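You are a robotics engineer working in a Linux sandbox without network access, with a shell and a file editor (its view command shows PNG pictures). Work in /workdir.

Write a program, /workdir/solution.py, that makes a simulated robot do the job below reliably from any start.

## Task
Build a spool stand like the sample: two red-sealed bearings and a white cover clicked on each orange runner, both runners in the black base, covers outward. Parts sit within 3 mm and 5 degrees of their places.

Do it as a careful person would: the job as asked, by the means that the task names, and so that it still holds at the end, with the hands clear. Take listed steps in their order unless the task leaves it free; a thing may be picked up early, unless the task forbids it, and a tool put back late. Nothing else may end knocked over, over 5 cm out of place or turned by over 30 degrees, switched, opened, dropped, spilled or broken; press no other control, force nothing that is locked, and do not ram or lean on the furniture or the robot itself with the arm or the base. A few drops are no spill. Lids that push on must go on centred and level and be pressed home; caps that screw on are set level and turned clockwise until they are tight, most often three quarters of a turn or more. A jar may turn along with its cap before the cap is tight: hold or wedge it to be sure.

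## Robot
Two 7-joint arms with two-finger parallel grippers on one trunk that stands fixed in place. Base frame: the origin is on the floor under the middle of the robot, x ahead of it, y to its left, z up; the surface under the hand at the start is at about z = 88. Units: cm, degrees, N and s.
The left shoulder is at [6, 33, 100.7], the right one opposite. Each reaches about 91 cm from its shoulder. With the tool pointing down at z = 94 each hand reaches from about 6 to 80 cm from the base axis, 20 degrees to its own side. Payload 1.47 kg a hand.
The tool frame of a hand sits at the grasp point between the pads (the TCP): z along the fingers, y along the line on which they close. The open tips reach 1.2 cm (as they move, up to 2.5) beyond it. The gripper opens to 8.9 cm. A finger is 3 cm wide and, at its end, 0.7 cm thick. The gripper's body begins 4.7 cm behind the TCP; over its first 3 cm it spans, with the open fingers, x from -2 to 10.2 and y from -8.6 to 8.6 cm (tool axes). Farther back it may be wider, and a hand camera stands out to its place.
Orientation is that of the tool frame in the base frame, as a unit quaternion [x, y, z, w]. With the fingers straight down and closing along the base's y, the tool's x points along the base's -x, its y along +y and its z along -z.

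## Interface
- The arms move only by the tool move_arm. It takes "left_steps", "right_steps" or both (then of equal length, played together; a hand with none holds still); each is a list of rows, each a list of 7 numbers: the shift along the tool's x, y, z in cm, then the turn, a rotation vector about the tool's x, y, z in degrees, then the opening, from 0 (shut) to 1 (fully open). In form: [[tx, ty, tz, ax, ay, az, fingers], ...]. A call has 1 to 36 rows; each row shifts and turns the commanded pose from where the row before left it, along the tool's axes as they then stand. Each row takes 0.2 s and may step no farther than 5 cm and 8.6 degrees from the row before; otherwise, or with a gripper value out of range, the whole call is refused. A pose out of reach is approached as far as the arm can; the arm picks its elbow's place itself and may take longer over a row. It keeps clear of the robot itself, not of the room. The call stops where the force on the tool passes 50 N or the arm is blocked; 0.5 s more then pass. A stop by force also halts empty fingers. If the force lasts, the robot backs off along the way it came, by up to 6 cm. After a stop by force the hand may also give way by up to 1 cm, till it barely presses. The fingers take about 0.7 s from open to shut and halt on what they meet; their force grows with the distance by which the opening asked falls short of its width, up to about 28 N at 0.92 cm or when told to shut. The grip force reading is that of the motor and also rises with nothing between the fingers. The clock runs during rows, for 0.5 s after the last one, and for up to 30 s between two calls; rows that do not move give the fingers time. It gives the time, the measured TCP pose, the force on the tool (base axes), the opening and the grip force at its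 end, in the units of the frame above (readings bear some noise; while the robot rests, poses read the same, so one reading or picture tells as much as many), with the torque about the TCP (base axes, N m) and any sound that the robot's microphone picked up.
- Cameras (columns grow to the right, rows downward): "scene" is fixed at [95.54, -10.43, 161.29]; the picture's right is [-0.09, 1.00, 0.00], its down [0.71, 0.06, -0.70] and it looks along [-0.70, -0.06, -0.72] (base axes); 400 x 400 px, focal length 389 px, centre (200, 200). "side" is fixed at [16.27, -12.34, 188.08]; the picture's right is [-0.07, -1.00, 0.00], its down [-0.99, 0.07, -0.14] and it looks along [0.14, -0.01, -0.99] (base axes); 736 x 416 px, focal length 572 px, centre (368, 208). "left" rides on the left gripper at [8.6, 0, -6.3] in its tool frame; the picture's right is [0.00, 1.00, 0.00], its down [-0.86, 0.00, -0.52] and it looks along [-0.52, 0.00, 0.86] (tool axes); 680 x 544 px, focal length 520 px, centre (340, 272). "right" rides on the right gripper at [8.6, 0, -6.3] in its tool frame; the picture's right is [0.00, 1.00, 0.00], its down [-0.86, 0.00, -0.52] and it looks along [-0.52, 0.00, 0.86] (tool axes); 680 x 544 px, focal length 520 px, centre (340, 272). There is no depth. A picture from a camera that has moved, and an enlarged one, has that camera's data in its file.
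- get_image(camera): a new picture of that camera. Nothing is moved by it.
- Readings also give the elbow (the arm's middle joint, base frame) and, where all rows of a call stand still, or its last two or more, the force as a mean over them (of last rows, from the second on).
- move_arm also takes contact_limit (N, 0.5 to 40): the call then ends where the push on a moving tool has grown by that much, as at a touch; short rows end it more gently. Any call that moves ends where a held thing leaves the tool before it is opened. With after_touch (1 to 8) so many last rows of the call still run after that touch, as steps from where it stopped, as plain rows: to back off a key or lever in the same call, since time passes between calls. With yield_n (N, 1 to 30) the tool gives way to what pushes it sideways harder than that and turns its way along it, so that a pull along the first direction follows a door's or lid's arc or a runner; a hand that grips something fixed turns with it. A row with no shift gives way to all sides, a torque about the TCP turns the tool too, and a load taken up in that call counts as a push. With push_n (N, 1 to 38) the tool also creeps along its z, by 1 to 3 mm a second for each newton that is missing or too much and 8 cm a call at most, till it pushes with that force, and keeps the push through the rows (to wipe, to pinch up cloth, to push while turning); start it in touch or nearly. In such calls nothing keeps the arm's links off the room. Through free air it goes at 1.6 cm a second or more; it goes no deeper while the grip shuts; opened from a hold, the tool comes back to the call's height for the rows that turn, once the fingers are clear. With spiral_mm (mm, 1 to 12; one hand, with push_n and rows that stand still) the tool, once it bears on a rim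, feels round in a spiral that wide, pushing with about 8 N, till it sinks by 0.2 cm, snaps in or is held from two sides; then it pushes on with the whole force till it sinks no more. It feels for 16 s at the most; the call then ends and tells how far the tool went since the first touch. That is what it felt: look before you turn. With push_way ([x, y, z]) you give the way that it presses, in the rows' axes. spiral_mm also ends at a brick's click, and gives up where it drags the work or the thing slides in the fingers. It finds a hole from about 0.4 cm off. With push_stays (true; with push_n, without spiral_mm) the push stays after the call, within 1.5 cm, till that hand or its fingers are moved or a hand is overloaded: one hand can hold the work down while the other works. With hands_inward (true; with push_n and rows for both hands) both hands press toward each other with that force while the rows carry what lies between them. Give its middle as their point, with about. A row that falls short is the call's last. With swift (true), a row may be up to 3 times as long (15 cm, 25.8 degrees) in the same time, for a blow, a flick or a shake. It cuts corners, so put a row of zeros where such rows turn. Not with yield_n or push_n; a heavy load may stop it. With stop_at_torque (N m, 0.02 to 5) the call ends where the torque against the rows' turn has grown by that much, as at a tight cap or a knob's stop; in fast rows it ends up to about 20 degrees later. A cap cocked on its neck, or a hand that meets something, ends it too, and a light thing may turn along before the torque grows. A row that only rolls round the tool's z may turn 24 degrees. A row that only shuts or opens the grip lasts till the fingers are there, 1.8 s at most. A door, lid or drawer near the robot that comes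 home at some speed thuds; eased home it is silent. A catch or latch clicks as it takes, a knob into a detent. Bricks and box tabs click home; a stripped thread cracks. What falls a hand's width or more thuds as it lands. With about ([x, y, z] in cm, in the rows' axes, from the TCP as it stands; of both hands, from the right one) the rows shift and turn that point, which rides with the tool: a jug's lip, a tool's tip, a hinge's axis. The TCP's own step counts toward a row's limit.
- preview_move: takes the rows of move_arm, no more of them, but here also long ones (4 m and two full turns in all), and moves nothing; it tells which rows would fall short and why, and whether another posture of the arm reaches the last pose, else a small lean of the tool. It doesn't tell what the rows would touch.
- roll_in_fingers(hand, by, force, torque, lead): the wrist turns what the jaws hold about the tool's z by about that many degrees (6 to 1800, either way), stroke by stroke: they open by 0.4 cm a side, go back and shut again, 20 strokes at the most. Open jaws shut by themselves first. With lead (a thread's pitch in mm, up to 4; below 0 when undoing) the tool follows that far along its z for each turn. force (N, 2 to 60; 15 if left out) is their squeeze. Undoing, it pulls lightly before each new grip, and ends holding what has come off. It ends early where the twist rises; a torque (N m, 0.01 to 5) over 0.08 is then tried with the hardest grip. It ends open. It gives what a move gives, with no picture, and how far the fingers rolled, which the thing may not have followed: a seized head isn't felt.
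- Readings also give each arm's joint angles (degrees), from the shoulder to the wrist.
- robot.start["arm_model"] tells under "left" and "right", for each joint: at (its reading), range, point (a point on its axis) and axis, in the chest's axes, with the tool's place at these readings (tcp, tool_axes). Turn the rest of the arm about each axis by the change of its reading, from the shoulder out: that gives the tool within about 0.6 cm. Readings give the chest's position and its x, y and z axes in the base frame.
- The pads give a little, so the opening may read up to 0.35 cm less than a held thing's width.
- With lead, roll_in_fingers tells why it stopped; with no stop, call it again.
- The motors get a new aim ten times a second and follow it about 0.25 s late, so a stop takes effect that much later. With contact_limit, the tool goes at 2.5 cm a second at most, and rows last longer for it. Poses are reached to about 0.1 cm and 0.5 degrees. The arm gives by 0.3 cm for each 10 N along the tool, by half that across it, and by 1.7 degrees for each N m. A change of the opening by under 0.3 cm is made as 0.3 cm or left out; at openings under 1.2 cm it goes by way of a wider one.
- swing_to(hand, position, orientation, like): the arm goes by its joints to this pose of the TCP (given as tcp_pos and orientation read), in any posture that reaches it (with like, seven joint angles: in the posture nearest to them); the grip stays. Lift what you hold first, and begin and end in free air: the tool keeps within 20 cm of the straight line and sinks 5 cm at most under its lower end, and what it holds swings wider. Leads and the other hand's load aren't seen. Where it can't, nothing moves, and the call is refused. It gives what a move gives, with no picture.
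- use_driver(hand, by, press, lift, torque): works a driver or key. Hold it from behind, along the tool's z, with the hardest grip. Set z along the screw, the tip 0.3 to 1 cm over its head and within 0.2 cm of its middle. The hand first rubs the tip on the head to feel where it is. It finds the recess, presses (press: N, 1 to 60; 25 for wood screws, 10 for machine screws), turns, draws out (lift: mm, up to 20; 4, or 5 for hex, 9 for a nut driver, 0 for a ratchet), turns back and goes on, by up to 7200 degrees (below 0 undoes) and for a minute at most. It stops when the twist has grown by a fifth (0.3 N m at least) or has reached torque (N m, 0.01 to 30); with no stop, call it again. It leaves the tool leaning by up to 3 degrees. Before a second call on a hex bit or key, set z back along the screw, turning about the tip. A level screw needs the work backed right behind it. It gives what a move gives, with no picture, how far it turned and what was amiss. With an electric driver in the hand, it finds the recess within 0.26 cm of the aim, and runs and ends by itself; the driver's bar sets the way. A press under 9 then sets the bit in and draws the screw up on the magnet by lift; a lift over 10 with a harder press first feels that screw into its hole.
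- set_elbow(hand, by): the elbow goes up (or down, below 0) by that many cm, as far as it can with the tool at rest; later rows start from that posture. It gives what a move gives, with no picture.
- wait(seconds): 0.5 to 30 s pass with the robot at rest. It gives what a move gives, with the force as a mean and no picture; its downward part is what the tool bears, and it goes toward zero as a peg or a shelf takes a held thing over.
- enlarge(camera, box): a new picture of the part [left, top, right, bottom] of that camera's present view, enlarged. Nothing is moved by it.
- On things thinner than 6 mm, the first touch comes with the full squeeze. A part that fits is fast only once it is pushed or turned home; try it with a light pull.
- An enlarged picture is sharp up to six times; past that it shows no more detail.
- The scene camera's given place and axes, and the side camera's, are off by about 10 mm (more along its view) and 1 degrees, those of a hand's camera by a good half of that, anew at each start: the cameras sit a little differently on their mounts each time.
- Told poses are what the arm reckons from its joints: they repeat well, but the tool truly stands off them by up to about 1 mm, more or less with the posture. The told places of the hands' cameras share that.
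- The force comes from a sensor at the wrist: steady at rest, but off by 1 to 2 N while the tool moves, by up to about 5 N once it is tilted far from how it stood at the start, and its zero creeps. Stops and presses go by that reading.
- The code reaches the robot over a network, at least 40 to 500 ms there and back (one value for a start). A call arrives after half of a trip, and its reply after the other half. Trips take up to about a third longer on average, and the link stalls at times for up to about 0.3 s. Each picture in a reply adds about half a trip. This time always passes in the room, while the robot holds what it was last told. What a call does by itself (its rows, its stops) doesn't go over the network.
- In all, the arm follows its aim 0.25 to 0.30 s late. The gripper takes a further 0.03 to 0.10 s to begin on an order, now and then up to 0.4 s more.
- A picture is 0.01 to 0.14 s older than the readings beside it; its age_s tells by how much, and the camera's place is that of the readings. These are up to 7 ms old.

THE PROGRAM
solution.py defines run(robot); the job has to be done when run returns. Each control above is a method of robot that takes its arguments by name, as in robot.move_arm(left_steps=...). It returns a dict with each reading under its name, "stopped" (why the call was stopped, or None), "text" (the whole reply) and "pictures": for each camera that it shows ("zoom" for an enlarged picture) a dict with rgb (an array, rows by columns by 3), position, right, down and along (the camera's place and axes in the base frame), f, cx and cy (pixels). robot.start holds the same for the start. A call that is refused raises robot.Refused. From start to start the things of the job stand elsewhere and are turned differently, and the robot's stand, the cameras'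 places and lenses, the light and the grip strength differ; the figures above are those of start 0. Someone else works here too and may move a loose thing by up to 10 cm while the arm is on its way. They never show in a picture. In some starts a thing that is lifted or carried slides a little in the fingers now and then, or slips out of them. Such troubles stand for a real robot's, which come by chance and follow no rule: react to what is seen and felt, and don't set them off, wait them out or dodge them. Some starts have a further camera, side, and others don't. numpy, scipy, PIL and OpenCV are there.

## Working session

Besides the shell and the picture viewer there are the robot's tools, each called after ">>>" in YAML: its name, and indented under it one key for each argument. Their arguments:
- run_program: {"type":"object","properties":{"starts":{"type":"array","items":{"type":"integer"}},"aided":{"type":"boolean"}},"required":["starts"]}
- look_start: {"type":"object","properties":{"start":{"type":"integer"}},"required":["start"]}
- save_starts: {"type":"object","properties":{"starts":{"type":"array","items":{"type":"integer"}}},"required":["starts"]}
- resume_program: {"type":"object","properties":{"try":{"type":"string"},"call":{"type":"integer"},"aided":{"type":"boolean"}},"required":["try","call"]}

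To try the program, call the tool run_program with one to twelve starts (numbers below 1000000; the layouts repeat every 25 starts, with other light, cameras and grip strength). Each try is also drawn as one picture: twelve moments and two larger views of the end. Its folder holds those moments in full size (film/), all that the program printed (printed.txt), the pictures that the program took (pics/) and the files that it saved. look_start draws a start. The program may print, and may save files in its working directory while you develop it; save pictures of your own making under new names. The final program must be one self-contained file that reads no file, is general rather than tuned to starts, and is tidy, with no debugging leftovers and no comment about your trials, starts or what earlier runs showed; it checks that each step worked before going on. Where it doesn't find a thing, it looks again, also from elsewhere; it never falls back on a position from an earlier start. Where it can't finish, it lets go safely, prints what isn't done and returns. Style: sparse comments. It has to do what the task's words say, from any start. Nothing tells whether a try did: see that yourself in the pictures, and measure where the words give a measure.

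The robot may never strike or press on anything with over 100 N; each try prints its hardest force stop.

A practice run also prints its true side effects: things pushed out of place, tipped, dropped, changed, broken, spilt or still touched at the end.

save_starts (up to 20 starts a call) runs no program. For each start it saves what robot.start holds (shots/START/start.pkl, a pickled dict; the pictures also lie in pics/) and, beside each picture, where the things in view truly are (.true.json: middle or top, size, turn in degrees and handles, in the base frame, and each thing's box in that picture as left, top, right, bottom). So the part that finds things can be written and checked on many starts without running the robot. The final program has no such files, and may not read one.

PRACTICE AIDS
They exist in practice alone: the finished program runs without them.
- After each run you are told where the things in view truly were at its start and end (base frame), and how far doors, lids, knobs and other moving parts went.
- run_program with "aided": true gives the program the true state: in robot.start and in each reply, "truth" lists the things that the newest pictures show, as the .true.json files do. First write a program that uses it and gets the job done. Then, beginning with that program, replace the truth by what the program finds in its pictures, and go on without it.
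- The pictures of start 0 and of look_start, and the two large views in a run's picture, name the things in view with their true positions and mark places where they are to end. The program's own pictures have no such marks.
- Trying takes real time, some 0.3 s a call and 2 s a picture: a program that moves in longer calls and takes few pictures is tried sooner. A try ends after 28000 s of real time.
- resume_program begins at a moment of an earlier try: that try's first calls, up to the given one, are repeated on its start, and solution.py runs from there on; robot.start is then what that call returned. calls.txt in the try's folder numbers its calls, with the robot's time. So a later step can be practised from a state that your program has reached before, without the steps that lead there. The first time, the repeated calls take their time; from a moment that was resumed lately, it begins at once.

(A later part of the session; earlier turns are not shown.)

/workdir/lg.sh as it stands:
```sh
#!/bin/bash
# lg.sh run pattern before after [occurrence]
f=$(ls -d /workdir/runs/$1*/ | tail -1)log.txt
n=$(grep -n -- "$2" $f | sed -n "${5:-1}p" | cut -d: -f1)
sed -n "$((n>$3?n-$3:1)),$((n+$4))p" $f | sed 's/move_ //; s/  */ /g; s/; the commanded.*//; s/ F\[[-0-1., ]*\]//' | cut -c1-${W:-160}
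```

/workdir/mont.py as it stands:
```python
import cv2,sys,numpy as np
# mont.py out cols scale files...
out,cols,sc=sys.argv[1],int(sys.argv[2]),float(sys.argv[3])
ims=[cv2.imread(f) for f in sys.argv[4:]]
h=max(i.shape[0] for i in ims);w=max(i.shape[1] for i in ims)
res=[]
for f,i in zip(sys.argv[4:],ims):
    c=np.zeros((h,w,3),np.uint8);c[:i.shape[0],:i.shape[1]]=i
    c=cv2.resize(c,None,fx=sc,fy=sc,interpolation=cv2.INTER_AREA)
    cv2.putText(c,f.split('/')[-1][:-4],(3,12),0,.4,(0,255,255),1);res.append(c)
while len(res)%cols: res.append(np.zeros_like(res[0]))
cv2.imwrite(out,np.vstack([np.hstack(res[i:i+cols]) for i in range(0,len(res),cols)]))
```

```bash
cd /workdir && W=140 ./lg.sh 021_start1034 "FORCED bearing" 14 10; echo ======; W=140 ./lg.sh 021_start1030 "bearing slipped" 12 52
```

```text
 #89 197.0 l (34.11,10.22,92.87 y34.0 t179.4) F[0.0, 0.2, 0.1] w2.16 j7=80 e38,130 
 #90 199.0 l (34.17,10.09,92.75 y34.0 t179.3) F[-0.1, 0.1, 0.3] w2.16 j7=80 e38,130 8 TOUCH 
 #91 200.0 l (34.12,10.18,95.23 y34.0 t179.3) F[0.0, 0.2, 0.0] w2.16 j7=80 e39,130 
 #92 201.7 l (35.80,13.18,100.15 y33.9 t179.3) F[0.2, 0.1, 0.0] w2.16 j7=76 e40,129 
 fit#93 refit (38.19,13.57,88.00 y74.2 t0.0) d[-0.01 -0.04 0. ][0. 0. 0.21] s0.91 n204
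 fit#94 <genexpr> (35.87,13.31,97.65 y78.9 t1.2) d[-0.02 -0.01 -0.01][-0.89 -0.84 -0. ] s1.00 n175
 fit#94 <genexpr> (35.87,13.31,97.65 y78.9 t1.2) d[-0.02 -0.01 -0.01][-0.89 -0.84 -0. ] s1.00 n175
 #95 204.8 l (34.14,10.24,93.53 y34.2 t179.5) w2.16 j7=80 e38,130 
 fit#96 <genexpr> (34.17,10.35,91.05 y79.2 t0.1) d[ 0.01 -0. 0.03][0.06 0.11 0. ] s1.00 n175
 fit#96 <genexpr> (34.17,10.35,91.05 y79.2 t0.1) d[ 0.01 -0. 0.03][0.06 0.11 0. ] s1.00 n175
 #97 207.0 l (34.18,10.24,92.94 y34.2 t179.5) F[0.0, 0.2, 0.1] w2.16 j7=79 e38,130 
 #98 208.8 l (34.25,10.15,92.75 y34.2 t179.5) F[0.0, -0.1, 0.2] w2.16 j7=79 e38,130 8 TOUCH 
 #99 209.9 l (34.15,10.22,95.23 y34.1 t179.5) w2.16 j7=80 e39,130 
 #100 211.6 l (36.09,13.27,100.13 y34.2 t179.5) F[0.0, 0.0, 0.2] w2.16 j7=75 e40,130 
FORCED bearing bearing(36.12,13.38,97.65 y79.2 t0.1)
 #101 212.9 l (36.08,13.27,100.11 y34.2 t179.5) F[-0.1, 0.2, 0.2] w3.67 j7=75 e40,130 {'heard': 'thud'}
 #102 214.4 l (36.08,13.27,100.11 y34.2 t179.5) F[-0.2, 0.2, 0.2] w0.96 j7=75 e40,130 {'heard': 'thud'}
Setback: a bearing slipped out of the left hand.
> find bearing(36.11,13.38,88.00 y79.2 t0.0)
 #103 216.0 l (36.08,13.27,100.11 y34.2 t179.5) F[0.0, 0.1, 0.2] w8.88 j7=75 e40,130 
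> search L bearing(36.11,13.38,88.00 y79.2 t0.0)
 #104 218.5 l (31.98,13.28,114.16 y0.0 t148.9) F[0.1, -0.3, -0.2] w8.88 j7=62 e49,125 
 #106 220.4 swing l (31.97,13.26,114.15 y0.0 t148.9) F[0.1, -0.3, 0.0] w8.88 j7=58 e47,125 
 #107 222.3 l (29.87,23.45,114.15 y0.0 t149.1) F[0.0, -0.5, 0.1] w8.88 j7=48 e53,118 
 #109 225.7 l (38.01,3.38,114.15 y-0.1 t149.1) F[0.0, -0.2, 0.2] w8.88 j7=61 e38,130 
======
 #51 121.2 r (65.24,-1.22,90.53 y30.0 t179.8) F[0.2, 0.0, 0.3] w2.16 j7=7 e-25,117 
 #52 122.4 r (65.26,-1.27,93.03 y30.0 t179.8) F[0.1, -0.1, -0.4] w2.16 j7=6 e-24,117 
> mount R runner(54.78,-0.02,88.00 y-95.6 t0.0) axle 1 
 #53 123.3 r (65.26,-1.30,93.99 y30.0 t179.8) F[0.2, 0.0, -0.4] w2.16 j7=6 e-24,117 
 #54 125.1 r (55.20,-0.97,100.14 y44.0 t179.8) F[0.1, 0.3, -0.3] w2.16 j7=-2 e-28,125 
 fit#55 refit (54.75,-0.15,88.02 y-95.8 t0.0) d[ 0.14 -0.01 0.02][ 0. 0. -0.16] s1.00 n144
 fit#56 <genexpr> (55.25,-0.91,97.68 y14.0 t0.4) d[0.07 0.05 0.07][0.09 0.31 0. ] s1.00 n190
 fit#56 <genexpr> (55.25,-0.91,97.68 y14.0 t0.4) d[0.07 0.05 0.07][ 0.1 0.31 -0. ] s1.00 n190
 #57 127.3 r (58.07,3.68,93.56 y44.5 t179.4) F[0.1, -0.2, -0.2] w2.16 j7=2 e-25,121 
FORCED bearing bearing(58.15,3.75,91.10 y14.5 t0.3)
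 #58 128.3 r (58.07,3.68,93.57 y44.5 t179.4) F[0.1, -0.3, -0.1] w3.67 j7=2 e-25,121 
 #59 129.3 r (58.07,3.68,93.57 y44.5 t179.4) F[0.1, -0.2, -0.2] w0.96 j7=2 e-25,121 
Setback: a bearing slipped out of the right hand.
 #60 130.3 r (58.07,3.77,94.93 y44.5 t179.4) F[0.2, -0.3, -0.2] w0.96 j7=1 e-25,121 
> find bearing(58.15,3.75,88.00 y14.5 t0.0)
 #61 134.0 r (29.93,-35.02,114.07 y0.1 t179.5) F[0.3, 0.1, -0.5] w0.96 j7=-11 e-28,126 
 #62 137.6 l (54.94,0.28,100.09 y-29.2 t179.7) F[-0.1, -0.3, -0.4] w8.88 j7=6 e25,126 
 sits axle 1 False s0.00 n0 d[0. 0. 0.]0.0 s0.00 n0 d[0. 0. 0.]0.0
> search L bearing(58.15,3.75,88.00 y14.5 t0.0)
 #64 140.0 l (54.00,3.79,114.15 y-0.2 t149.1) F[0.8, -0.9, -0.2] w8.88 j7=45 e31,130 
 #66 142.6 l (56.96,4.58,95.29 y-29.3 t179.9) F[0.0, -0.3, -0.4] w8.88 j7=1 e26,126 
 fit#67 refit (57.99,3.96,87.43 y0.0 t1.3) d[0. 0. 0.][-0. 0. 0.] s0.00 n0
 fit#67 refit (57.99,3.96,88.06 y0.0 t0.0) d[-0. 0. 0.][0. 0. 0.] s0.00 n0
> search L bearing(57.99,3.96,87.43 y0.0 t1.3)
 #68 145.0 l (53.83,3.97,114.20 y0.1 t148.8) F[0.8, -0.8, -0.2] w8.88 j7=46 e31,130 
> pick L bearing(54.64,9.07,88.00 y0.0 t0.0) grip(w2.20 lean0 x0.0)
 #70 146.9 l (53.84,3.98,114.18 y0.1 t148.9) F[0.8, -0.7, -0.2] w3.29 j7=46 e31,130 
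 #71 149.2 l (53.59,9.63,95.86 y-29.9 t179.7) F[-0.1, -0.3, -0.4] w3.29 j7=-4 e28,128 
 fit#72 refit (54.62,9.06,88.01 y0.0 t0.0) d[-0.02 -0. 0.01][0. 0. 0.] s1.00 n107
 #73 150.2 l (54.61,9.05,95.58 y-29.8 t179.8) F[0.1, -0.3, -0.5] w3.29 j7=-3 e28,128 
 #74 153.2 l (54.64,9.11,90.52 y-29.8 t179.7) F[-0.5, 0.1, 1.1] w3.29 j7=-4 e27,127 7 
 #75 154.2 l (54.64,9.07,90.56 y-30.1 t179.8) F[-0.3, -1.0, 1.8] w2.16 j7=-4 e27,127 
 #76 155.4 l (54.64,9.12,92.96 y-30.1 t179.9) F[0.0, -0.2, -0.7] w2.16 j7=-4 e27,128 
> mount L runner(54.75,-0.15,88.02 y-95.8 t0.0) axle 1 
 #77 156.3 l (54.60,9.13,94.01 y-30.1 t179.9) F[0.1, -0.1, -0.7] w2.16 j7=-4 e27,128 
 #78 159.3 l (55.16,-1.15,100.13 y44.2 t179.9) F[-0.1, -0.4, -0.5] w2.16 j7=77 e22,125 
 fit#79 refit (54.85,-0.04,88.06 y-96.7 t0.0) d[-0.12 0.08 0.04][ 0. 0. -0.96] s0.99 n144
 fit#80 <genexpr> (55.26,-0.99,97.67 y74.2 t0.2) d[ 0.18 -0.06 0.07][-0.13 -0.07 0. ] s1.00 n190
 fit#80 <genexpr> (55.26,-0.99,97.67 y74.2 t0.2) d[ 0.18 -0.06 0.07][-0.14 -0.07 0. ] s1.00 n190
 #81 161.5 l (58.14,3.66,93.56 y43.3 t179.8) F[0.0, -0.3, -0.6] w2.16 j7=70 e23,125 
 fit#82 <genexpr> (58.26,3.77,91.12 y73.3 t0.5) d[-0.03 -0.02 0.03][-0.2 0.01 0. ] s1.00 n190
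 fit#82 <genexpr> (58.26,3.77,91.12 y73.3 t0.5) d[-0.03 -0.02 0.03][-0.2 0.01 0. ] s1.00 n190
 #83 163.0 l (58.16,3.62,92.84 y43.3 t179.7) F[-0.1, -0.3, -0.3] w2.16 j7=70 e23,124 
 #84 165.8 l (58.26,3.57,92.11 y43.3 t179.8) F[0.0, -0.6, 0.5] w2.16 j7=70 e23,124 8 TOUCH 
 #85 168.3 l (58.23,3.60,92.09 y43.3 t179.8) F[0.3, -0.5, 0.7] w2.16 j7=70 e23,124 14 TOUCH 
 #86 169.3 l (58.17,3.65,92.07 y43.3 t179.5) F[-0.1, -0.4, -0.4] w2.88 j7=70 e23,124 
 #87 170.3 l (58.20,3.64,96.52 y43.4 t179.5) F[0.0, -0.4, -1.0] w2.88 j7=70 e23,125 
 #88 171.7 l (55.25,-0.95,100.18 y43.3 t179.5) F[0.1, -0.3, -0.4] w2.88 j7=76 e23,125 
 fit#89 refit (54.78,-0.16,87.93 y-95.8 t0.0) d[ 0.12 -0.05 -0.13][0. 0. 0.93] s0.60 n174
 fit#89 refit (54.81,-0.15,88.02 y-95.7 t0.0) d[-0.01 0.03 -0.04][0. 0. 0.11] s0.58 n168
 sits axle 1 False s1.00 n117 d[-0.01 0.05 0.48]1.3 s1.00 n117 d[-0.01 0.05 0.48]1.3
 #90 175.4 l (55.20,-1.13,100.06 y43.3 t179.5) F[-0.1, -0.3, -0.6] w2.88 j7=76 e22,125 
 fit#91 refit (54.77,-0.14,87.92 y-95.8 t0.0) d[-0.02 -0.01 0.01][0. 0. 0.02] s0.60 n176
 fit#91 refit (54.79,-0.13,88.02 y-95.7 t0.0) d[-0.02 0.02 -0.04][0. 0. 0.09] s0.60 n175
 sits axle 1 False s1.00 n117 d[0.01 0.04 0.48]1.2 s1.00 n117 d[0.01 0.04 0.47]1.2
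Setback: a bearing does not sit where it should.
> find bearing(58.15,3.77,88.85 y-95.8 t0.0)
 #92 179.3 l (55.21,-1.13,100.06 y43.3 t179.5) F[-0.1, -0.3, -0.5] w8.83 j7=76 e22,125 
 #93 182.3 l (55.08,0.30,100.18 y-29.3 t179.8) F[0.0, -0.4, -0.4] w8.83 j7=5 e24,126 
 sits axle 1 False s1.00 n110 d[-0.2 -0.02 0.36]1.5 s1.00 n110 d[-0.2 -0.02 0.36]1.5
> search L bearing(58.15,3.77,88.85 y-95.8 t0.0)
 #95 184.8 l (54.02,3.81,114.13 y-0.2 t148.8) F[0.8, -1.0, -0.3] w8.83 j7=45 e31,130 
 #97 186.8 l (48.03,13.78,114.18 y0.2 t148.9) F[0.9, -1.0, 0.0] w8.83 j7=40 e37,130 
 #99 189.4 l (60.06,-6.23,114.18 y0.1 t148.9) F[0.9, -1.0, 0.1] w8.83 j7=48 e23,126 
 #101 191.6 l (49.63,3.79,113.33 y0.1 t129.1) F[1.2, -1.2, 0.1] w8.83 j7=72 e35,130 
```

```bash
cd /workdir && W=140 ./lg.sh 021_start1034 "FORCED bearing" 46 0 | head -34; ls runs/021_start1030/pics | head -40 | tr '\n' ' '; python mont.py v/m.png 2 1.0 runs/021_start1030/pics/063_left.png runs/021_start1030/fit0067.jpg runs/021_start1030/fit0089.jpg runs/021_start1034/fit0093.jpg
```

```text
 #65 157.3 l (35.31,15.96,93.97 y-107.2 t179.8) F[-0.1, 0.2, -0.3] w4.84 j7=-54 e47,127 
 #66 158.3 l (37.06,13.99,93.97 y-107.2 t179.7) F[0.2, 0.2, -0.4] w4.84 j7=-55 e45,128 
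 #67 160.2 l (36.92,13.96,92.84 y-107.4 t179.8) w4.84 j7=-55 e44,128 7 
FORCED runner runner(38.12,13.58,90.51 y72.6 t0.2)
 #68 161.4 l (36.92,13.96,92.85 y-107.4 t179.8) F[0.1, 0.1, 0.2] w6.31 j7=-55 e44,128 
 #69 162.9 l (36.92,13.96,92.85 y-107.4 t179.8) F[0.1, 0.1, 0.5] w3.64 j7=-55 e44,128 
Setback: a runner slipped out of the left hand.
 #70 164.2 l (36.90,14.02,95.03 y-107.4 t179.8) F[-0.2, 0.3, 0.1] w3.64 j7=-55 e45,128 
> find runner(36.92,13.96,88.00 y72.6 t0.0)
 #71 165.9 l (36.91,14.01,95.01 y-107.4 t179.8) F[0.0, 0.4, 0.2] w8.88 j7=-55 e45,128 
> search L runner(36.92,13.96,88.00 y72.6 t0.0)
 #72 170.0 l (31.59,14.30,114.20 y-0.1 t148.8) F[0.0, -0.3, 0.1] w8.88 j7=56 e48,124 
 #74 173.7 l (35.87,14.59,98.83 y-32.2 t179.7) F[0.2, 0.1, -0.1] w8.88 j7=12 e43,129 
 fit#75 refit (38.19,13.58,88.82 y-105.8 t179.7) d[ 0.04 -0.28 0.54][-14.16 -0.15 0.01] s0.88 n359
 fit#75 refit (38.18,13.58,88.00 y74.1 t0.0) d[-0. 0. 0.02][ 0. 0. -0.04] s0.92 n348
> pick L bearing(38.09,1.27,88.00 y0.0 t0.0) grip(w2.20 lean0 x0.0)
 #76 177.7 l (35.86,14.60,98.84 y-32.2 t179.7) F[0.2, 0.1, 0.2] w3.29 j7=12 e43,129 
 #77 179.8 l (37.26,2.13,95.84 y-45.0 t179.9) F[-0.1, 0.0, 0.3] w3.29 j7=2 e32,130 
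 fit#78 refit (38.02,1.19,87.98 y0.0 t0.0) d[-0.06 -0.08 -0.02][0. 0. 0.] s1.00 n107
 #79 181.5 l (38.01,1.20,95.49 y-45.0 t179.9) F[0.3, 0.0, -0.1] w3.29 j7=1 e31,130 
 #80 184.6 l (38.00,1.21,90.54 y-45.0 t180.0) F[0.0, 0.0, 0.3] w3.29 j7=-0 e29,130 7 
 #81 185.8 l (38.00,1.21,90.56 y-45.0 t180.0) F[-0.1, 0.1, 0.4] w2.16 j7=-0 e29,130 
 #82 187.2 l (38.01,1.21,93.04 y-45.0 t180.0) F[0.0, 0.2, 0.0] w2.16 j7=0 e30,130 
> mount L runner(38.18,13.58,88.00 y74.1 t0.0) axle 1 
 #83 188.4 l (37.98,1.22,94.01 y-45.0 t180.0) F[-0.2, 0.0, -0.2] w2.16 j7=1 e30,130 
 #84 191.7 l (35.98,13.25,100.05 y34.1 t179.9) w2.16 j7=77 e41,129 
 fit#85 refit (38.15,13.59,87.99 y74.0 t0.0) d[ 0. 0.03 -0.01][ 0. 0. -0.12] s0.92 n209
 fit#86 <genexpr> (36.02,13.33,97.56 y79.1 t0.8) d[ 0.09 -0.02 0.05][0.38 0.53 0. ] s1.00 n176
 fit#86 <genexpr> (36.02,13.33,97.56 y79.1 t0.8) d[ 0.09 -0.02 0.05][ 0.38 0.53 -0. ] s1.00 n176
 #87 194.9 l (34.10,10.24,93.56 y34.1 t179.3) F[0.0, 0.3, 0.3] w2.16 j7=81 e39,130 
 fit#88 <genexpr> (34.17,10.38,91.06 y79.1 t0.3) d[ 0.04 0. -0.01][ 0.04 0.11 -0. ] s1.00 n176
 fit#88 <genexpr> (34.17,10.38,91.06 y79.1 t0.3) d[ 0.04 0. -0.01][ 0.04 0.11 -0. ] s1.00 n176
 #89 197.0 l (34.11,10.22,92.87 y34.0 t179.4) F[0.0, 0.2, 0.1] w2.16 j7=80 e38,130 
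 #90 199.0 l (34.17,10.09,92.75 y34.0 t179.3) F[-0.1, 0.1, 0.3] w2.16 j7=80 e38,130 8 TOUCH 
000_left.json 000_left.png 000_right.json 000_right.png 000_scene.json 000_scene.png 000_side.json 000_side.png 006_right.json 006_right.png 009_right.json 009_right.png 013_left.json 013_left.png 016_left.json 016_left.png 027_left.json 027_left.png 029_left.json 029_left.png 032_left.json 032_left.png 034_left.json 034_left.png 037_left.json 037_left.png 050_right.json 050_right.png 052_right.json 052_right.png 055_right.json 055_right.png 057_right.json 057_right.png 060_right.json 060_right.png 064_right.json 064_right.png 072_right.json 072_right.png [ WARN:0@0.006] global loadsave.cpp:275 findDecoder imread_('runs/021_start1030/pics/063_left.png'): can't open/read file: check file path/integrity
Traceback (most recent call last):
  File "/workdir/mont.py", line 5, in <module>
    h=max(i.shape[0] for i in ims);w=max(i.shape[1] for i in ims)
  File "/workdir/mont.py", line 5, in <genexpr>
    h=max(i.shape[0] for i in ims);w=max(i.shape[1] for i in ims)
          ^^^^^^^
AttributeError: 'NoneType' object has no attribute 'shape'
```

View /workdir/v/m.png

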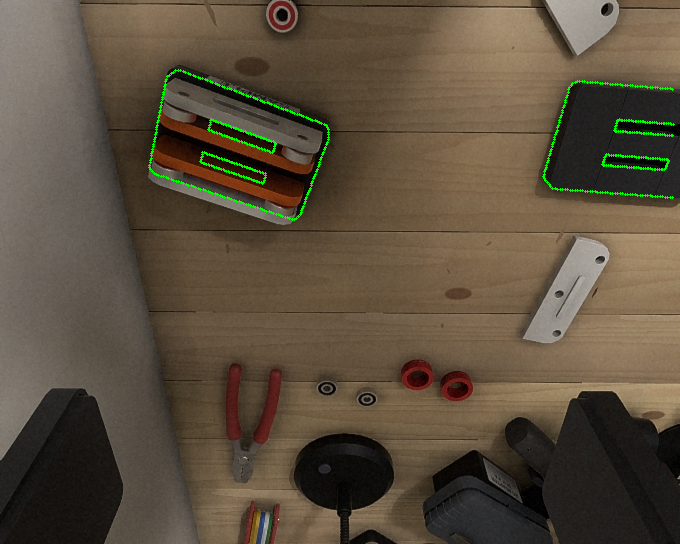

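```bash
cd /workdir && ls runs/021_start1030/pics | grep png | tr '\n' ' ' | cut -c200-700; python mont.py v/m.png 2 1.0 runs/021_start1030/pics/0[89][0-9]_left.png 2>&1 | tail -1;  python mont.py v/m2.png 2 1.0 runs/021_start1030/fit0089.jpg runs/021_start1034/fit0093.jpg
```

```text
g 055_right.png 057_right.png 060_right.png 064_right.png 072_right.png 073_zoom.png 082_left.png 084_left.png 086_left.png 089_left.png 092_left.png 100_left.png 101_zoom.png 104_zoom.png 112_left.png 114_left.png 118_left.png 120_left.png 122_left.png 125_left.png 127_left.png 129_left.png 131_left.png 134_left.png 136_left.png 138_left.png 141_left.png 148_left.png 149_zoom.png 151_zoom.png 159_left.png 161_left.png 165_left.png 167_left.png 169_left.png 172_left.png 179_left.png 180_zoom.png 
```

View /workdir/v/m.png

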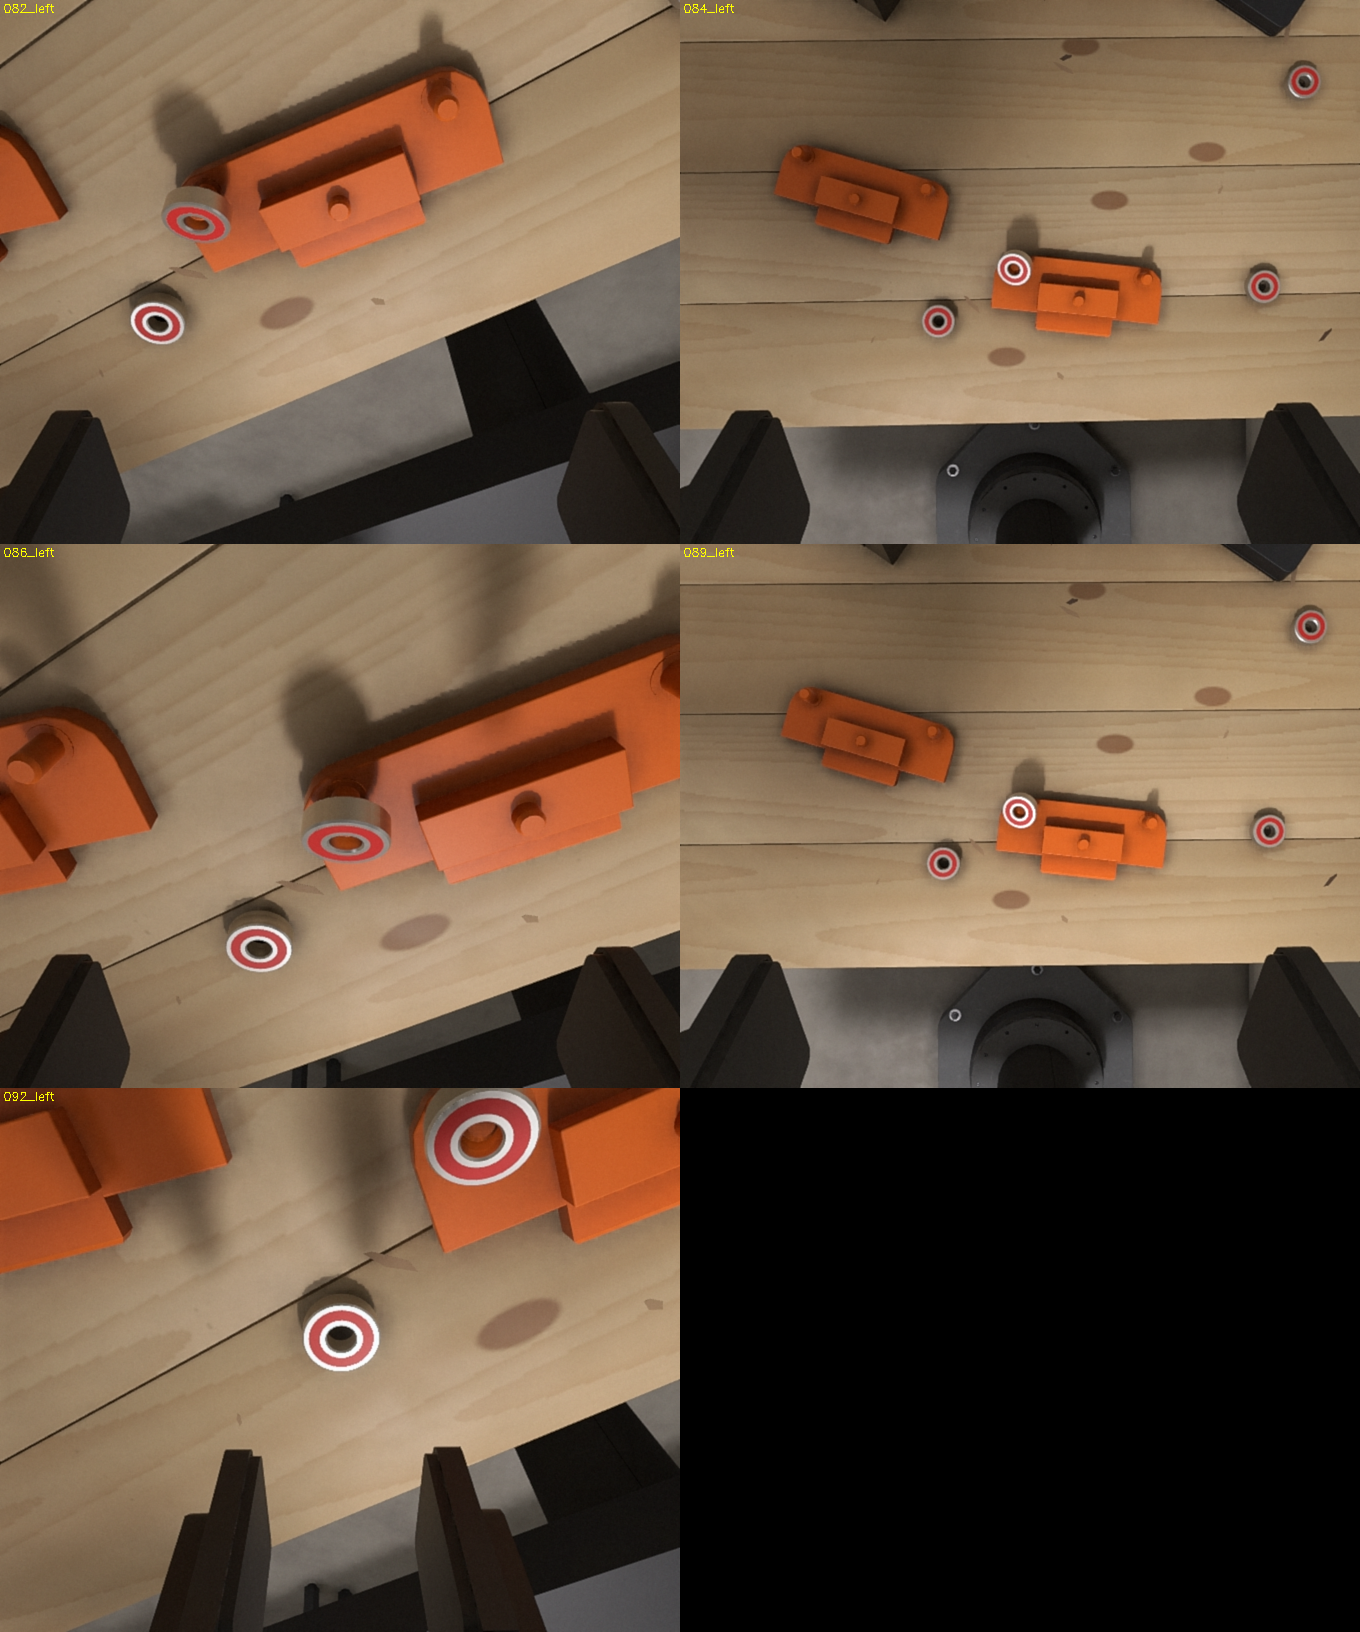

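View /workdir/v/m2.png

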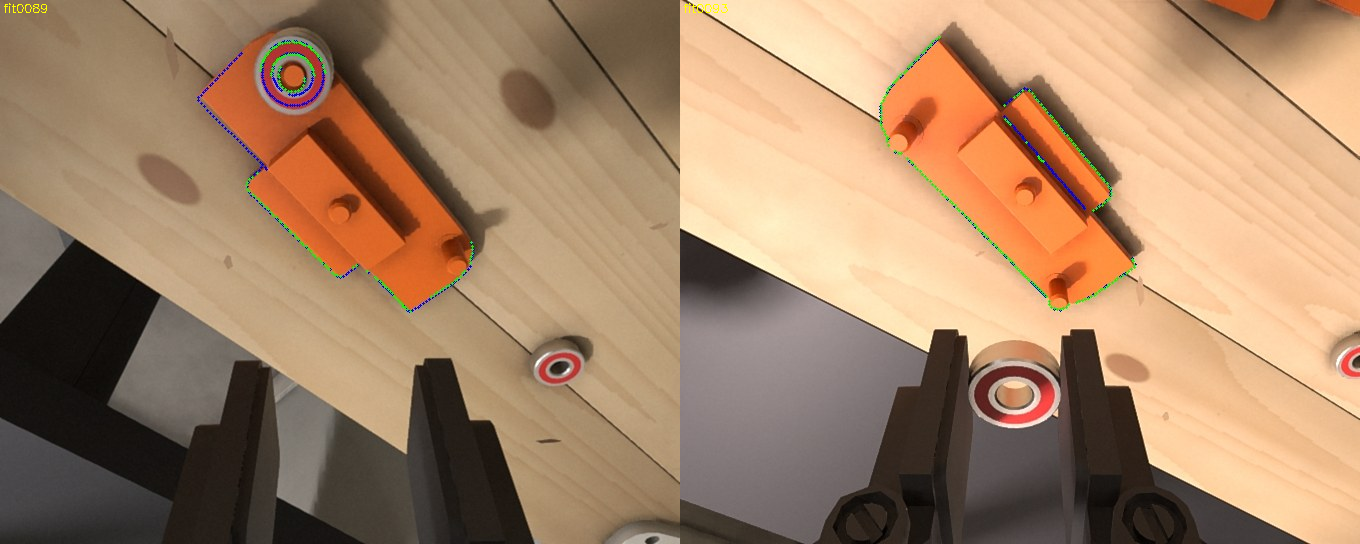

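```bash
cd /workdir && n=$(grep -n "missed a cover" runs/021_start1027/log.txt | cut -d: -f1); sed -n "$((n-12)),\$p" runs/021_start1027/log.txt | grep -v "^      #.*[^H ] *$" | grep "^>\|Setback\|FORCED\|fit#\|TOUCH\|sits" | sed 's/move_ //; s/  */ /g; s/; the commanded.*//; s/ d\[.*\] s/ s/' | cut -c1-110 | head -110
```

```text
 fit#103 refit (32.73,20.36,87.97 y-127.2 t0.0) s0.97 n363
 sits axle 2 True s1.00 n117 d[0. 0.01 0.07]0.2
> pick L cover(42.07,-5.64,88.00 y-7.2 t0.0) grip(w3.68 lean0 x0.0)
 fit#106 refit (42.13,-5.66,87.97 y-7.3 t0.0) s0.96 n282
Setback: the left hand missed a cover.
> find cover(42.13,-5.66,87.97 y-7.3 t0.0)
> search R cover(42.13,-5.66,87.97 y-7.3 t0.0)
> pick L cover(32.58,-3.55,88.11 y-8.2 t0.0) grip(w3.68 lean0 x-0.0)
 fit#119 refit (32.77,-3.59,88.01 y-8.4 t0.0) s0.96 n284
> mount L runner(32.73,20.36,87.97 y-127.2 t0.0) cover 
 fit#127 refit (32.76,20.36,87.96 y-127.2 t0.0) s0.97 n282
 sits axle 1 True s1.00 n49 d[-0.01 0.01 -0.02]0.4
 sits axle 2 True s1.00 n100 d[ 0. -0. 0.01]0.2
 fit#128 <genexpr> (37.07,15.36,97.51 y-127.0 t0.6) s0.89 n209
 fit#128 <genexpr> (37.07,15.36,97.50 y-127.0 t0.4) s0.88 n207
 fit#130 <genexpr> (32.74,20.36,90.97 y-127.0 t0.4) s0.97 n224
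 fit#130 <genexpr> (32.74,20.36,90.97 y-127.0 t0.4) s0.97 n224
FORCED cover cover(32.76,20.38,90.34 y-127.5 t0.1)
Setback: a cover slipped out of the left hand.
> find cover(34.29,19.21,88.00 y-127.5 t0.0)
 sits cover False s0.99 n242 d[0.04 0.34 0.17]0.6 s0.98 n242 d[0.04 0.34 0.17]0.6
> search L cover(34.29,19.21,88.00 y-127.5 t0.0)
 fit#143 refit (33.01,20.14,89.75 y-127.7 t0.1) s0.98 n197
 fit#143 refit (32.61,21.05,88.03 y-127.7 t0.0) s0.88 n70
> straighten cover(33.01,20.14,89.75 y-127.7 t0.1)
> pick L cover(33.01,20.14,89.75 y-127.7 t0.1) grip(w3.68 lean0 x0.0)
 fit#146 refit (33.05,20.12,89.70 y-127.8 t0.8) s0.92 n196
 fit#146 refit (33.02,19.89,88.03 y-127.8 t0.0) s0.80 n76
 fit#146 refit (32.43,19.13,88.06 y-127.9 t0.0) s0.70 n96
 fit#146 refit (32.42,19.12,88.03 y-127.9 t0.0) s0.70 n96
Setback: a cover has moved.
> pick L cover(57.51,-8.27,88.00 y-2.7 t0.0) grip(w3.68 lean0 x0.0)
 fit#148 refit (57.68,-8.33,88.00 y-2.7 t0.0) s0.96 n282
> mount L runner(32.76,20.36,87.96 y-127.2 t0.0) cover 
 fit#156 refit (33.06,20.12,88.05 y-127.9 t0.0) s0.29 n139
 fit#156 refit (33.06,20.13,88.04 y-127.8 t0.0) s0.29 n137
> search L runner(32.76,20.36,87.96 y-127.2 t0.0)
Setback: a runner cannot be found.
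> put_aside L
> put_down L (37.70,2.70,88.03 y-45.2 t0.0)
 #173 333.7 l (39.03,3.91,90.55 y-45.4 t179.9) F[-0.4, -0.1, 0.7] w3.69 j7=-4 e30,130 3 TOUCH 
> find cover(37.70,2.70,88.03 y-45.2 t0.0)
> search L cover(37.70,2.70,88.03 y-45.2 t0.0)
 fit#180 refit (33.03,20.15,89.71 y-127.8 t0.2) s0.98 n215
 fit#180 refit (32.76,21.21,88.03 y-127.8 t0.0) s0.46 n119
> straighten cover(33.03,20.15,89.71 y-127.8 t0.2)
> pick L cover(33.03,20.15,89.71 y-127.8 t0.2) grip(w3.68 lean0 x0.0)
 fit#183 refit (33.03,20.15,89.75 y-127.8 t0.6) s0.94 n249
 fit#183 refit (32.57,19.97,88.03 y-127.8 t0.0) s0.46 n104
> put_aside L
> put_down L (38.46,10.88,88.03 y52.3 t0.0)
 #191 371.6 l (37.00,12.05,91.23 y-127.5 t179.9) F[-0.5, 0.1, 0.7] w3.69 j7=-91 e35,130 3 TOUCH 
> find cover(38.46,10.88,88.03 y52.3 t0.0)
> search L cover(38.46,10.88,88.03 y52.3 t0.0)
 fit#207 refit (40.23,5.38,89.10 y-45.7 t179.6) s0.49 n131
 fit#207 refit (40.40,5.16,87.98 y134.4 t0.0) s0.61 n170
 fit#207 refit (40.41,5.14,88.02 y134.4 t0.0) s0.61 n170
> find runner(32.76,20.36,87.96 y-127.2 t0.0)
> search L runner(32.76,20.36,87.96 y-127.2 t0.0)
 fit#211 refit (33.03,20.11,88.02 y-127.8 t1.1) s0.95 n298
 fit#211 refit (33.06,20.09,88.03 y-127.7 t0.0) s0.93 n291
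 fit#211 refit (33.05,20.10,88.00 y-127.7 t0.0) s0.96 n491
 sits axle 1 True s1.00 n103 d[ 0.01 -0. 0.01]0.1
 sits axle 2 True s1.00 n99 d[ 0.01 -0.01 -0.02]0.2
> pick L cover(40.84,4.70,87.98 y134.4 t0.0) grip(w3.68 lean0 x-0.0)
 fit#214 refit (40.36,5.20,88.00 y134.4 t0.0) s0.58 n163
 fit#214 refit (40.38,5.18,88.03 y134.4 t0.0) s0.58 n163
> mount L runner(33.05,20.10,88.00 y-127.7 t0.0) cover 
 fit#222 refit (32.99,20.10,88.00 y-127.8 t0.0) s0.96 n280
 sits axle 1 True s1.00 n88 d[ 0.01 -0.01 -0.02]0.4
 sits axle 2 None s0.00 n0 d[-0. 0. 0.]0.0 s0.00 n0 d[-0. 0. 0.]0.0
 fit#223 <genexpr> (39.06,17.37,97.44 y-127.7 t0.4) s0.41 n100
 fit#223 <genexpr> (39.06,17.37,97.44 y-127.7 t0.5) s0.41 n102
 fit#223 measure_hold (39.06,17.37,97.44 y-127.7 t0.5) s0.41 n101
Setback: the cover cannot be made out in the fingers.
> put_aside L
> put_down L (38.45,10.87,88.03 y52.1 t0.0)
 #226 435.6 l (36.95,12.02,91.62 y-127.7 t179.9) F[-0.3, -0.3, 0.4] w3.69 j7=-63 e48,125 3 TOUCH 
> find cover(38.45,10.87,88.03 y52.1 t0.0)
> search L cover(38.45,10.87,88.03 y52.1 t0.0)
 fit#233 refit (35.34,13.38,88.75 y-128.5 t14.0) s0.65 n232
 fit#233 refit (35.12,13.98,88.03 y-128.4 t0.0) s0.54 n127
> straighten cover(35.34,13.38,88.75 y-128.5 t14.0)
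> pick R cover(35.34,13.38,88.75 y-128.5 t14.0) grip(w3.76 lean0 x-0.0)
 fit#239 refit (35.37,13.46,89.22 y-128.3 t0.5) s0.95 n272
 fit#239 refit (35.03,13.26,88.07 y-128.3 t0.0) s0.39 n112
Setback: a cover has moved.
> straighten cover(35.37,13.46,89.22 y-128.3 t0.5)
> pick R cover(35.37,13.46,89.22 y-128.3 t0.5) grip(w3.68 lean0 x-0.0)
 fit#241 refit (35.33,13.47,89.25 y-128.3 t0.5) s0.96 n274
 fit#241 refit (34.94,13.22,88.07 y-128.3 t0.0) s0.39 n111
> put_aside R
> put_down R (38.14,7.44,88.07 y141.7 t0.0)
 #249 483.9 r (37.06,6.13,91.48 y-38.5 t179.7) F[0.2, -0.1, 0.2] w3.69 j7=96 e-27,129 3 TOUCH 
> find cover(38.14,7.44,88.07 y141.7 t0.0)
> search L cover(38.14,7.44,88.07 y141.7 t0.0)
Setback: a cover cannot be found.
```

```bash
cd /workdir && n=$(grep -n "runner slipped" runs/021_start1025/log.txt | cut -d: -f1); sed -n "$((n-8)),\$p" runs/021_start1025/log.txt | grep "^>\|Setback\|FORCED\|fit#\|TOUCH\|sits" | sed 's/move_ //; s/  */ /g; s/; the commanded.*//; s/ d\[.*\] s/ s/' | cut -c1-110 | head -100
```

```text
> put_down R (37.91,12.65,88.00 y-120.9 t0.0)
FORCED runner runner(37.93,12.57,90.47 y-120.9 t0.1)
Setback: a runner slipped out of the right hand.
> find runner(39.01,11.92,88.00 y-120.7 t0.0)
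> search L runner(39.01,11.92,88.00 y-120.7 t0.0)
 fit#177 refit (38.19,12.51,88.06 y-124.5 t3.2) s0.98 n158
 fit#177 refit (38.20,12.51,88.03 y-124.6 t0.0) s1.00 n320
 fit#177 refit (38.20,12.51,88.01 y-124.6 t0.0) s1.00 n318
> pick L bearing(27.49,17.22,88.00 y0.0 t0.0) grip(w2.20 lean0 x0.0)
 fit#180 refit (27.40,17.16,87.97 y0.0 t0.0) s1.00 n105
> mount L runner(38.20,12.51,88.01 y-124.6 t0.0) axle 1 
 fit#187 refit (38.17,12.49,88.01 y-124.6 t0.0) s1.00 n133
 fit#188 <genexpr> (38.33,11.10,97.62 y63.0 t0.6) s1.00 n176
 fit#188 <genexpr> (38.33,11.10,97.62 y63.0 t0.6) s1.00 n176
 fit#190 <genexpr> (42.99,14.31,91.05 y63.4 t0.1) s1.00 n176
 fit#190 <genexpr> (42.99,14.31,91.05 y63.4 t0.1) s1.00 n176
 #192 319.1 l (42.94,14.14,91.37 y33.4 t179.6) F[0.4, -0.2, 0.2] w2.2 j7=56 e30,130 8 TOUCH 
 fit#196 refit (38.19,12.43,88.03 y-124.7 t0.0) s0.96 n260
 sits axle 1 True s0.95 n104 d[ 0. 0. -0.01]0.1
> pick R bearing(31.72,-43.19,88.00 y0.0 t0.0) grip(w2.20 lean0 x-0.0)
 fit#202 refit (31.70,-43.22,88.06 y0.0 t0.0) s1.00 n105
> mount R runner(38.19,12.43,88.03 y-124.7 t0.0) axle 2 
 fit#210 refit (37.96,12.60,88.12 y-124.6 t0.0) s0.90 n270
 sits axle 1 True s1.00 n106 d[-0. -0.01 0.05]0.2
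 fit#211 <genexpr> (39.00,10.86,97.79 y-117.9 t0.5) s1.00 n186
 fit#211 <genexpr> (39.00,10.86,97.79 y-117.9 t0.5) s1.00 n186
 fit#213 <genexpr> (37.94,7.47,91.27 y-117.9 t0.3) s1.00 n186
 fit#213 <genexpr> (37.94,7.47,91.27 y-117.9 t0.2) s1.00 n186
 #215 362.8 r (37.96,7.30,91.40 y77.7 t179.7) F[0.1, -0.1, -0.2] w2.2 j7=-13 e-28,128 8 TOUCH 
 fit#219 refit (37.98,12.63,88.12 y-124.3 t0.0) s0.86 n320
 sits axle 2 True s0.86 n78 d[-0. 0. -0.01]0.1
> bring_near R runner(37.98,12.63,88.12 y-124.3 t0.0)
> pick R cover(29.90,-25.88,88.00 y41.0 t0.0) grip(w3.68 lean0 x0.0)
 fit#222 refit (29.81,-25.88,88.07 y41.0 t0.0) s0.95 n279
> put_down R (34.81,-25.65,88.00 y101.0 t0.0)
 fit#231 <genexpr> (34.85,-25.69,90.12 y100.9 t0.5) s0.95 n241
 fit#231 <genexpr> (34.85,-25.69,90.12 y100.9 t0.5) s0.95 n241
 #233 387.7 r (32.96,-25.98,90.93 y101.0 t179.7) F[0.0, -0.2, 0.0] w3.68 j7=-92 e-33,127 3 TOUCH 
> pick R cover(34.81,-25.65,88.00 y101.0 t0.0) grip(w3.68 lean0 x-0.0)
 fit#242 refit (34.87,-25.66,88.11 y100.9 t0.0) s0.96 n283
> mount R runner(37.98,12.63,88.12 y-124.3 t0.0) cover 
 fit#250 refit (37.98,12.59,88.10 y-124.3 t0.0) s0.96 n281
 sits axle 1 True s1.00 n99 d[ 0.01 -0.01 -0.04]0.3
 sits axle 2 True s1.00 n35 d[ 0.01 -0. -0.01]0.2
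 fit#251 <genexpr> (44.09,10.35,97.59 y-124.5 t0.8) s0.93 n227
 fit#251 <genexpr> (44.09,10.35,97.59 y-124.5 t0.7) s0.94 n228
 fit#253 <genexpr> (37.97,12.64,91.22 y-124.3 t0.2) s0.95 n233
 fit#253 <genexpr> (37.97,12.63,91.22 y-124.3 t0.2) s0.96 n234
 #257 424.0 r (39.46,11.49,92.33 y55.9 t179.8) F[0.0, 0.0, 0.4] w3.68 j7=7 e-24,126 8 TOUCH 
 fit#261 refit (38.02,12.58,88.24 y-124.4 t0.0) s0.88 n192
 sits cover True s0.93 n244 d[-0.02 -0.01 0.06]0.3
> click_cover runner(38.02,12.58,88.24 y-124.4 t0.0)
 fit#263 refit (37.98,12.60,88.23 y-124.4 t0.0) s0.86 n177
 sits axle 1 None s0.00 n0 d[ 0. -0. 0.]0.0 s0.00 n0 d[ 0. -0. 0.]0.0
 sits axle 2 None s0.00 n0 d[0. 0. 0.]0.0 s0.00 n0 d[0. 0. 0.]0.0
 #266 435.6 r (39.76,11.36,93.29 y55.5 t179.9) F[0.0, -0.3, 0.1] w0.0 j7=7 e-24,126 4 TOUCH 
 #267 438.2 r (39.78,11.39,93.29 y55.5 t179.9) F[0.1, 0.4, 1.2] w0.0 j7=7 e-24,126 18 TOUCH 
 #268 442.1 r (39.91,11.57,93.18 y55.5 t179.4) F[-0.6, -0.7, 2.0] w0.0 j7=7 e-24,126 28 TOUCH {'heard': 'snap'
 fit#271 refit (38.25,12.86,88.15 y-124.4 t0.0) s0.92 n176
> stand_up runner(28.72,0.51,88.21 y-116.2 t0.0)
> pick L runner(28.72,0.51,88.21 y-116.2 t0.0) grip(w4.05 lean0 x4.2)
 fit#275 refit (28.85,0.32,88.07 y-116.4 t0.0) s0.95 n177
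> hand_over L R (46.00,-4.00,95.50 y180.0 t45.0) (-0.70,3.60,1.35 y180.0 t90.0) 
 fit#281 <genexpr> (28.89,0.29,90.48 y-116.9 t0.5) s0.94 n212
 fit#281 <genexpr> (28.89,0.29,90.48 y-116.9 t0.5) s0.93 n213
 fit#284 <genexpr> (46.02,-3.92,95.47 y-179.9 t44.7) s0.90 n220
 fit#284 <genexpr> (46.16,-3.87,95.58 y-179.4 t45.0) s0.70 n167
 fit#287 <genexpr> (46.01,-3.92,95.45 y-179.8 t44.7) s0.89 n215
 fit#287 <genexpr> (46.01,-3.92,95.45 y-179.8 t44.7) s0.89 n215
 fit#288 hand_over (45.81,-3.88,95.56 y-179.7 t45.1) s0.83 n143
> mount R base(40.49,-16.25,88.00 y85.9 t0.0) slot 2
 fit#296 refit (40.29,-16.02,88.08 y86.2 t0.0) s0.99 n532
 fit#297 <genexpr> (33.47,-14.99,98.23 y-94.6 t90.0) s0.79 n118
 fit#297 <genexpr> (33.48,-14.99,98.23 y-94.6 t90.0) s0.79 n116
 fit#299 <genexpr> (39.28,-15.89,91.61 y-94.0 t89.9) s0.86 n139
 fit#299 <genexpr> (39.29,-15.89,91.61 y-94.0 t90.0) s0.85 n137
 #303 515.1 r (38.16,-15.19,94.35 y86.6 t179.2) F[-0.3, 0.1, -0.2] w2.72 j7=-61 e-34,130 8 TOUCH 
FORCED fastened runner(39.43,-15.95,90.84 y-94.0 t90.2)
 fit#308 refit (40.39,-16.03,88.07 y86.2 t0.0) s0.99 n544
 fit#309 <genexpr> (33.01,-14.46,97.99 y-93.3 t90.8) s0.44 n72
 fit#309 <genexpr> (33.04,-14.74,98.44 y-93.9 t90.0) s0.23 n36
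 fit#309 measure_hold (33.12,-14.64,98.00 y-94.7 t95.1) s0.44 n71
Setback: the runner cannot be made out in the fingers.
> put_aside R
> put_down R (31.03,-14.00,88.87 y-93.6 t50.0)
 #313 536.9 r (32.32,-13.38,93.20 y86.4 t140.3) F[0.3, -1.4, -1.9] w2.8 j7=-68 e-30,130 3 TOUCH 
> find runner(31.03,-14.00,88.87 y-93.6 t50.0)
> search R runner(31.03,-14.00,88.87 y-93.6 t50.0)
 fit#325 refit (31.22,-14.00,88.15 y-93.2 t0.7) s0.97 n285
 fit#325 refit (31.23,-14.01,88.11 y-93.2 t0.0) s0.97 n290
 fit#325 refit (31.24,-14.00,88.14 y-93.3 t0.0) s0.97 n291
> stand_up runner(31.24,-14.00,88.14 y-93.3 t0.0)
> free_ends runner(31.24,-14.00,88.14 y-93.3 t0.0) L
> pick R runner(31.24,-14.00,88.14 y-93.3 t0.0) grip(w4.83 lean0 x-0.0)
 fit#331 refit (31.22,-13.99,88.16 y-93.3 t0.0) s0.92 n184
 #334 570.7 r (32.60,-14.03,90.84 y86.6 t179.4) F[-0.6, -0.1, 0.2] w5.96 j7=-61 e-33,129 7 TOUCH 
Setback: the right hand met something on its way.
> find runner(31.22,-13.99,88.16 y-93.3 t0.0)
> search R runner(31.22,-13.99,88.16 y-93.3 t0.0)
> stand_up runner(31.18,-13.98,88.14 y-93.2 t0.0)
```

```bash
cd /workdir && n=$(grep -n "met something" runs/021_start1025/log.txt | head -1| cut -d: -f1); sed -n "$((n)),\$p" runs/021_start1025/log.txt | grep "^>\|Setback\|FORCED\|fit#\|TOUCH\|sits" | sed 's/move_ //; s/  */ /g; s/; the commanded.*//; s/ d\[.*\] s/ s/' | cut -c1-110 | head -44; ls runs/021_start1025/ | grep fit03[3-9] | tr '\n' ' '; ls runs/021_start1025/ | grep "fit03[3-9]" | head -3 | sed 's#^#runs/021_start1025/#' | xargs python mont.py v/m.png 2 1.0 runs/021_start1025/fit0309.jpg 
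```

```text
Setback: the right hand met something on its way.
> find runner(31.22,-13.99,88.16 y-93.3 t0.0)
> search R runner(31.22,-13.99,88.16 y-93.3 t0.0)
> stand_up runner(31.18,-13.98,88.14 y-93.2 t0.0)
> pick L runner(31.18,-13.98,88.14 y-93.2 t0.0) grip(w4.05 lean0 x-4.2)
 fit#354 refit (31.33,-14.17,88.11 y-93.5 t0.0) s0.93 n174
 #357 608.2 l (33.71,-10.19,91.01 y86.6 t179.4) F[-0.1, -0.1, 1.3] w5.08 j7=115 e14,123 7 TOUCH 
Setback: the left hand met something on its way.
> find runner(31.33,-14.17,88.11 y-93.5 t0.0)
> search R runner(31.33,-14.17,88.11 y-93.5 t0.0)
> stand_up runner(31.18,-13.96,88.14 y-93.2 t0.0)
> pick L runner(31.18,-13.96,88.14 y-93.2 t0.0) grip(w4.05 lean0 x-4.2)
 fit#369 refit (31.36,-14.12,88.05 y-93.3 t0.0) s0.96 n224
 #372 636.9 l (33.71,-10.18,90.92 y-93.5 t179.4) F[0.0, -0.1, 1.3] w5.08 j7=-29 e26,128 7 TOUCH 
Setback: the left hand met something on its way.
> find runner(31.36,-14.12,88.05 y-93.3 t0.0)
> search R runner(31.36,-14.12,88.05 y-93.3 t0.0)
> stand_up runner(31.14,-13.96,88.14 y-93.2 t0.0)
> pick L runner(31.14,-13.96,88.14 y-93.2 t0.0) grip(w4.05 lean0 x-4.2)
 fit#386 refit (31.30,-14.17,88.12 y-93.6 t0.0) s0.91 n184
 #389 667.9 l (33.64,-10.14,91.01 y86.5 t179.4) F[0.3, -0.3, 1.6] w5.08 j7=114 e14,122 7 TOUCH 
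Setback: the left hand met something on its way.
> find runner(31.30,-14.17,88.12 y-93.6 t0.0)
> search R runner(31.30,-14.17,88.12 y-93.6 t0.0)
> stand_up runner(31.16,-13.98,88.14 y-93.2 t0.0)
> pick L runner(31.16,-13.98,88.14 y-93.2 t0.0) grip(w4.05 lean0 x-4.2)
 fit#400 refit (31.37,-14.15,88.06 y-93.4 t0.0) s0.96 n237
 #403 696.1 l (33.61,-10.19,90.94 y-93.2 t179.5) F[0.1, -0.1, 1.3] w5.08 j7=-28 e26,128 7 TOUCH 
Setback: the left hand met something on its way.
> find runner(31.37,-14.15,88.06 y-93.4 t0.0)
> search R runner(31.37,-14.15,88.06 y-93.4 t0.0)
> stand_up runner(31.18,-13.95,88.14 y-93.2 t0.0)
> pick L runner(31.18,-13.95,88.14 y-93.2 t0.0) grip(w4.05 lean0 x-4.2)
 fit#418 refit (31.30,-14.17,88.12 y-93.5 t0.0) s0.90 n179
 #421 727.0 l (33.72,-10.12,91.03 y86.3 t179.6) F[0.2, -0.1, 1.7] w5.08 j7=113 e13,122 7 TOUCH 
Setback: the left hand met something on its way.
> find runner(31.30,-14.17,88.12 y-93.5 t0.0)
> search R runner(31.30,-14.17,88.12 y-93.5 t0.0)
> stand_up runner(31.16,-13.96,88.14 y-93.2 t0.0)
> pick L runner(31.16,-13.96,88.14 y-93.2 t0.0) grip(w4.05 lean0 x-4.2)
 fit#433 refit (31.37,-14.15,88.05 y-93.3 t0.0) s0.97 n241
 #436 753.9 l (33.70,-10.11,90.92 y-93.3 t179.5) F[0.3, 0.0, 1.0] w5.08 j7=-28 e26,128 7 TOUCH 
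Setback: the left hand met something on its way.
fit0331.jpg fit0354.jpg fit0369.jpg fit0386.jpg 
```

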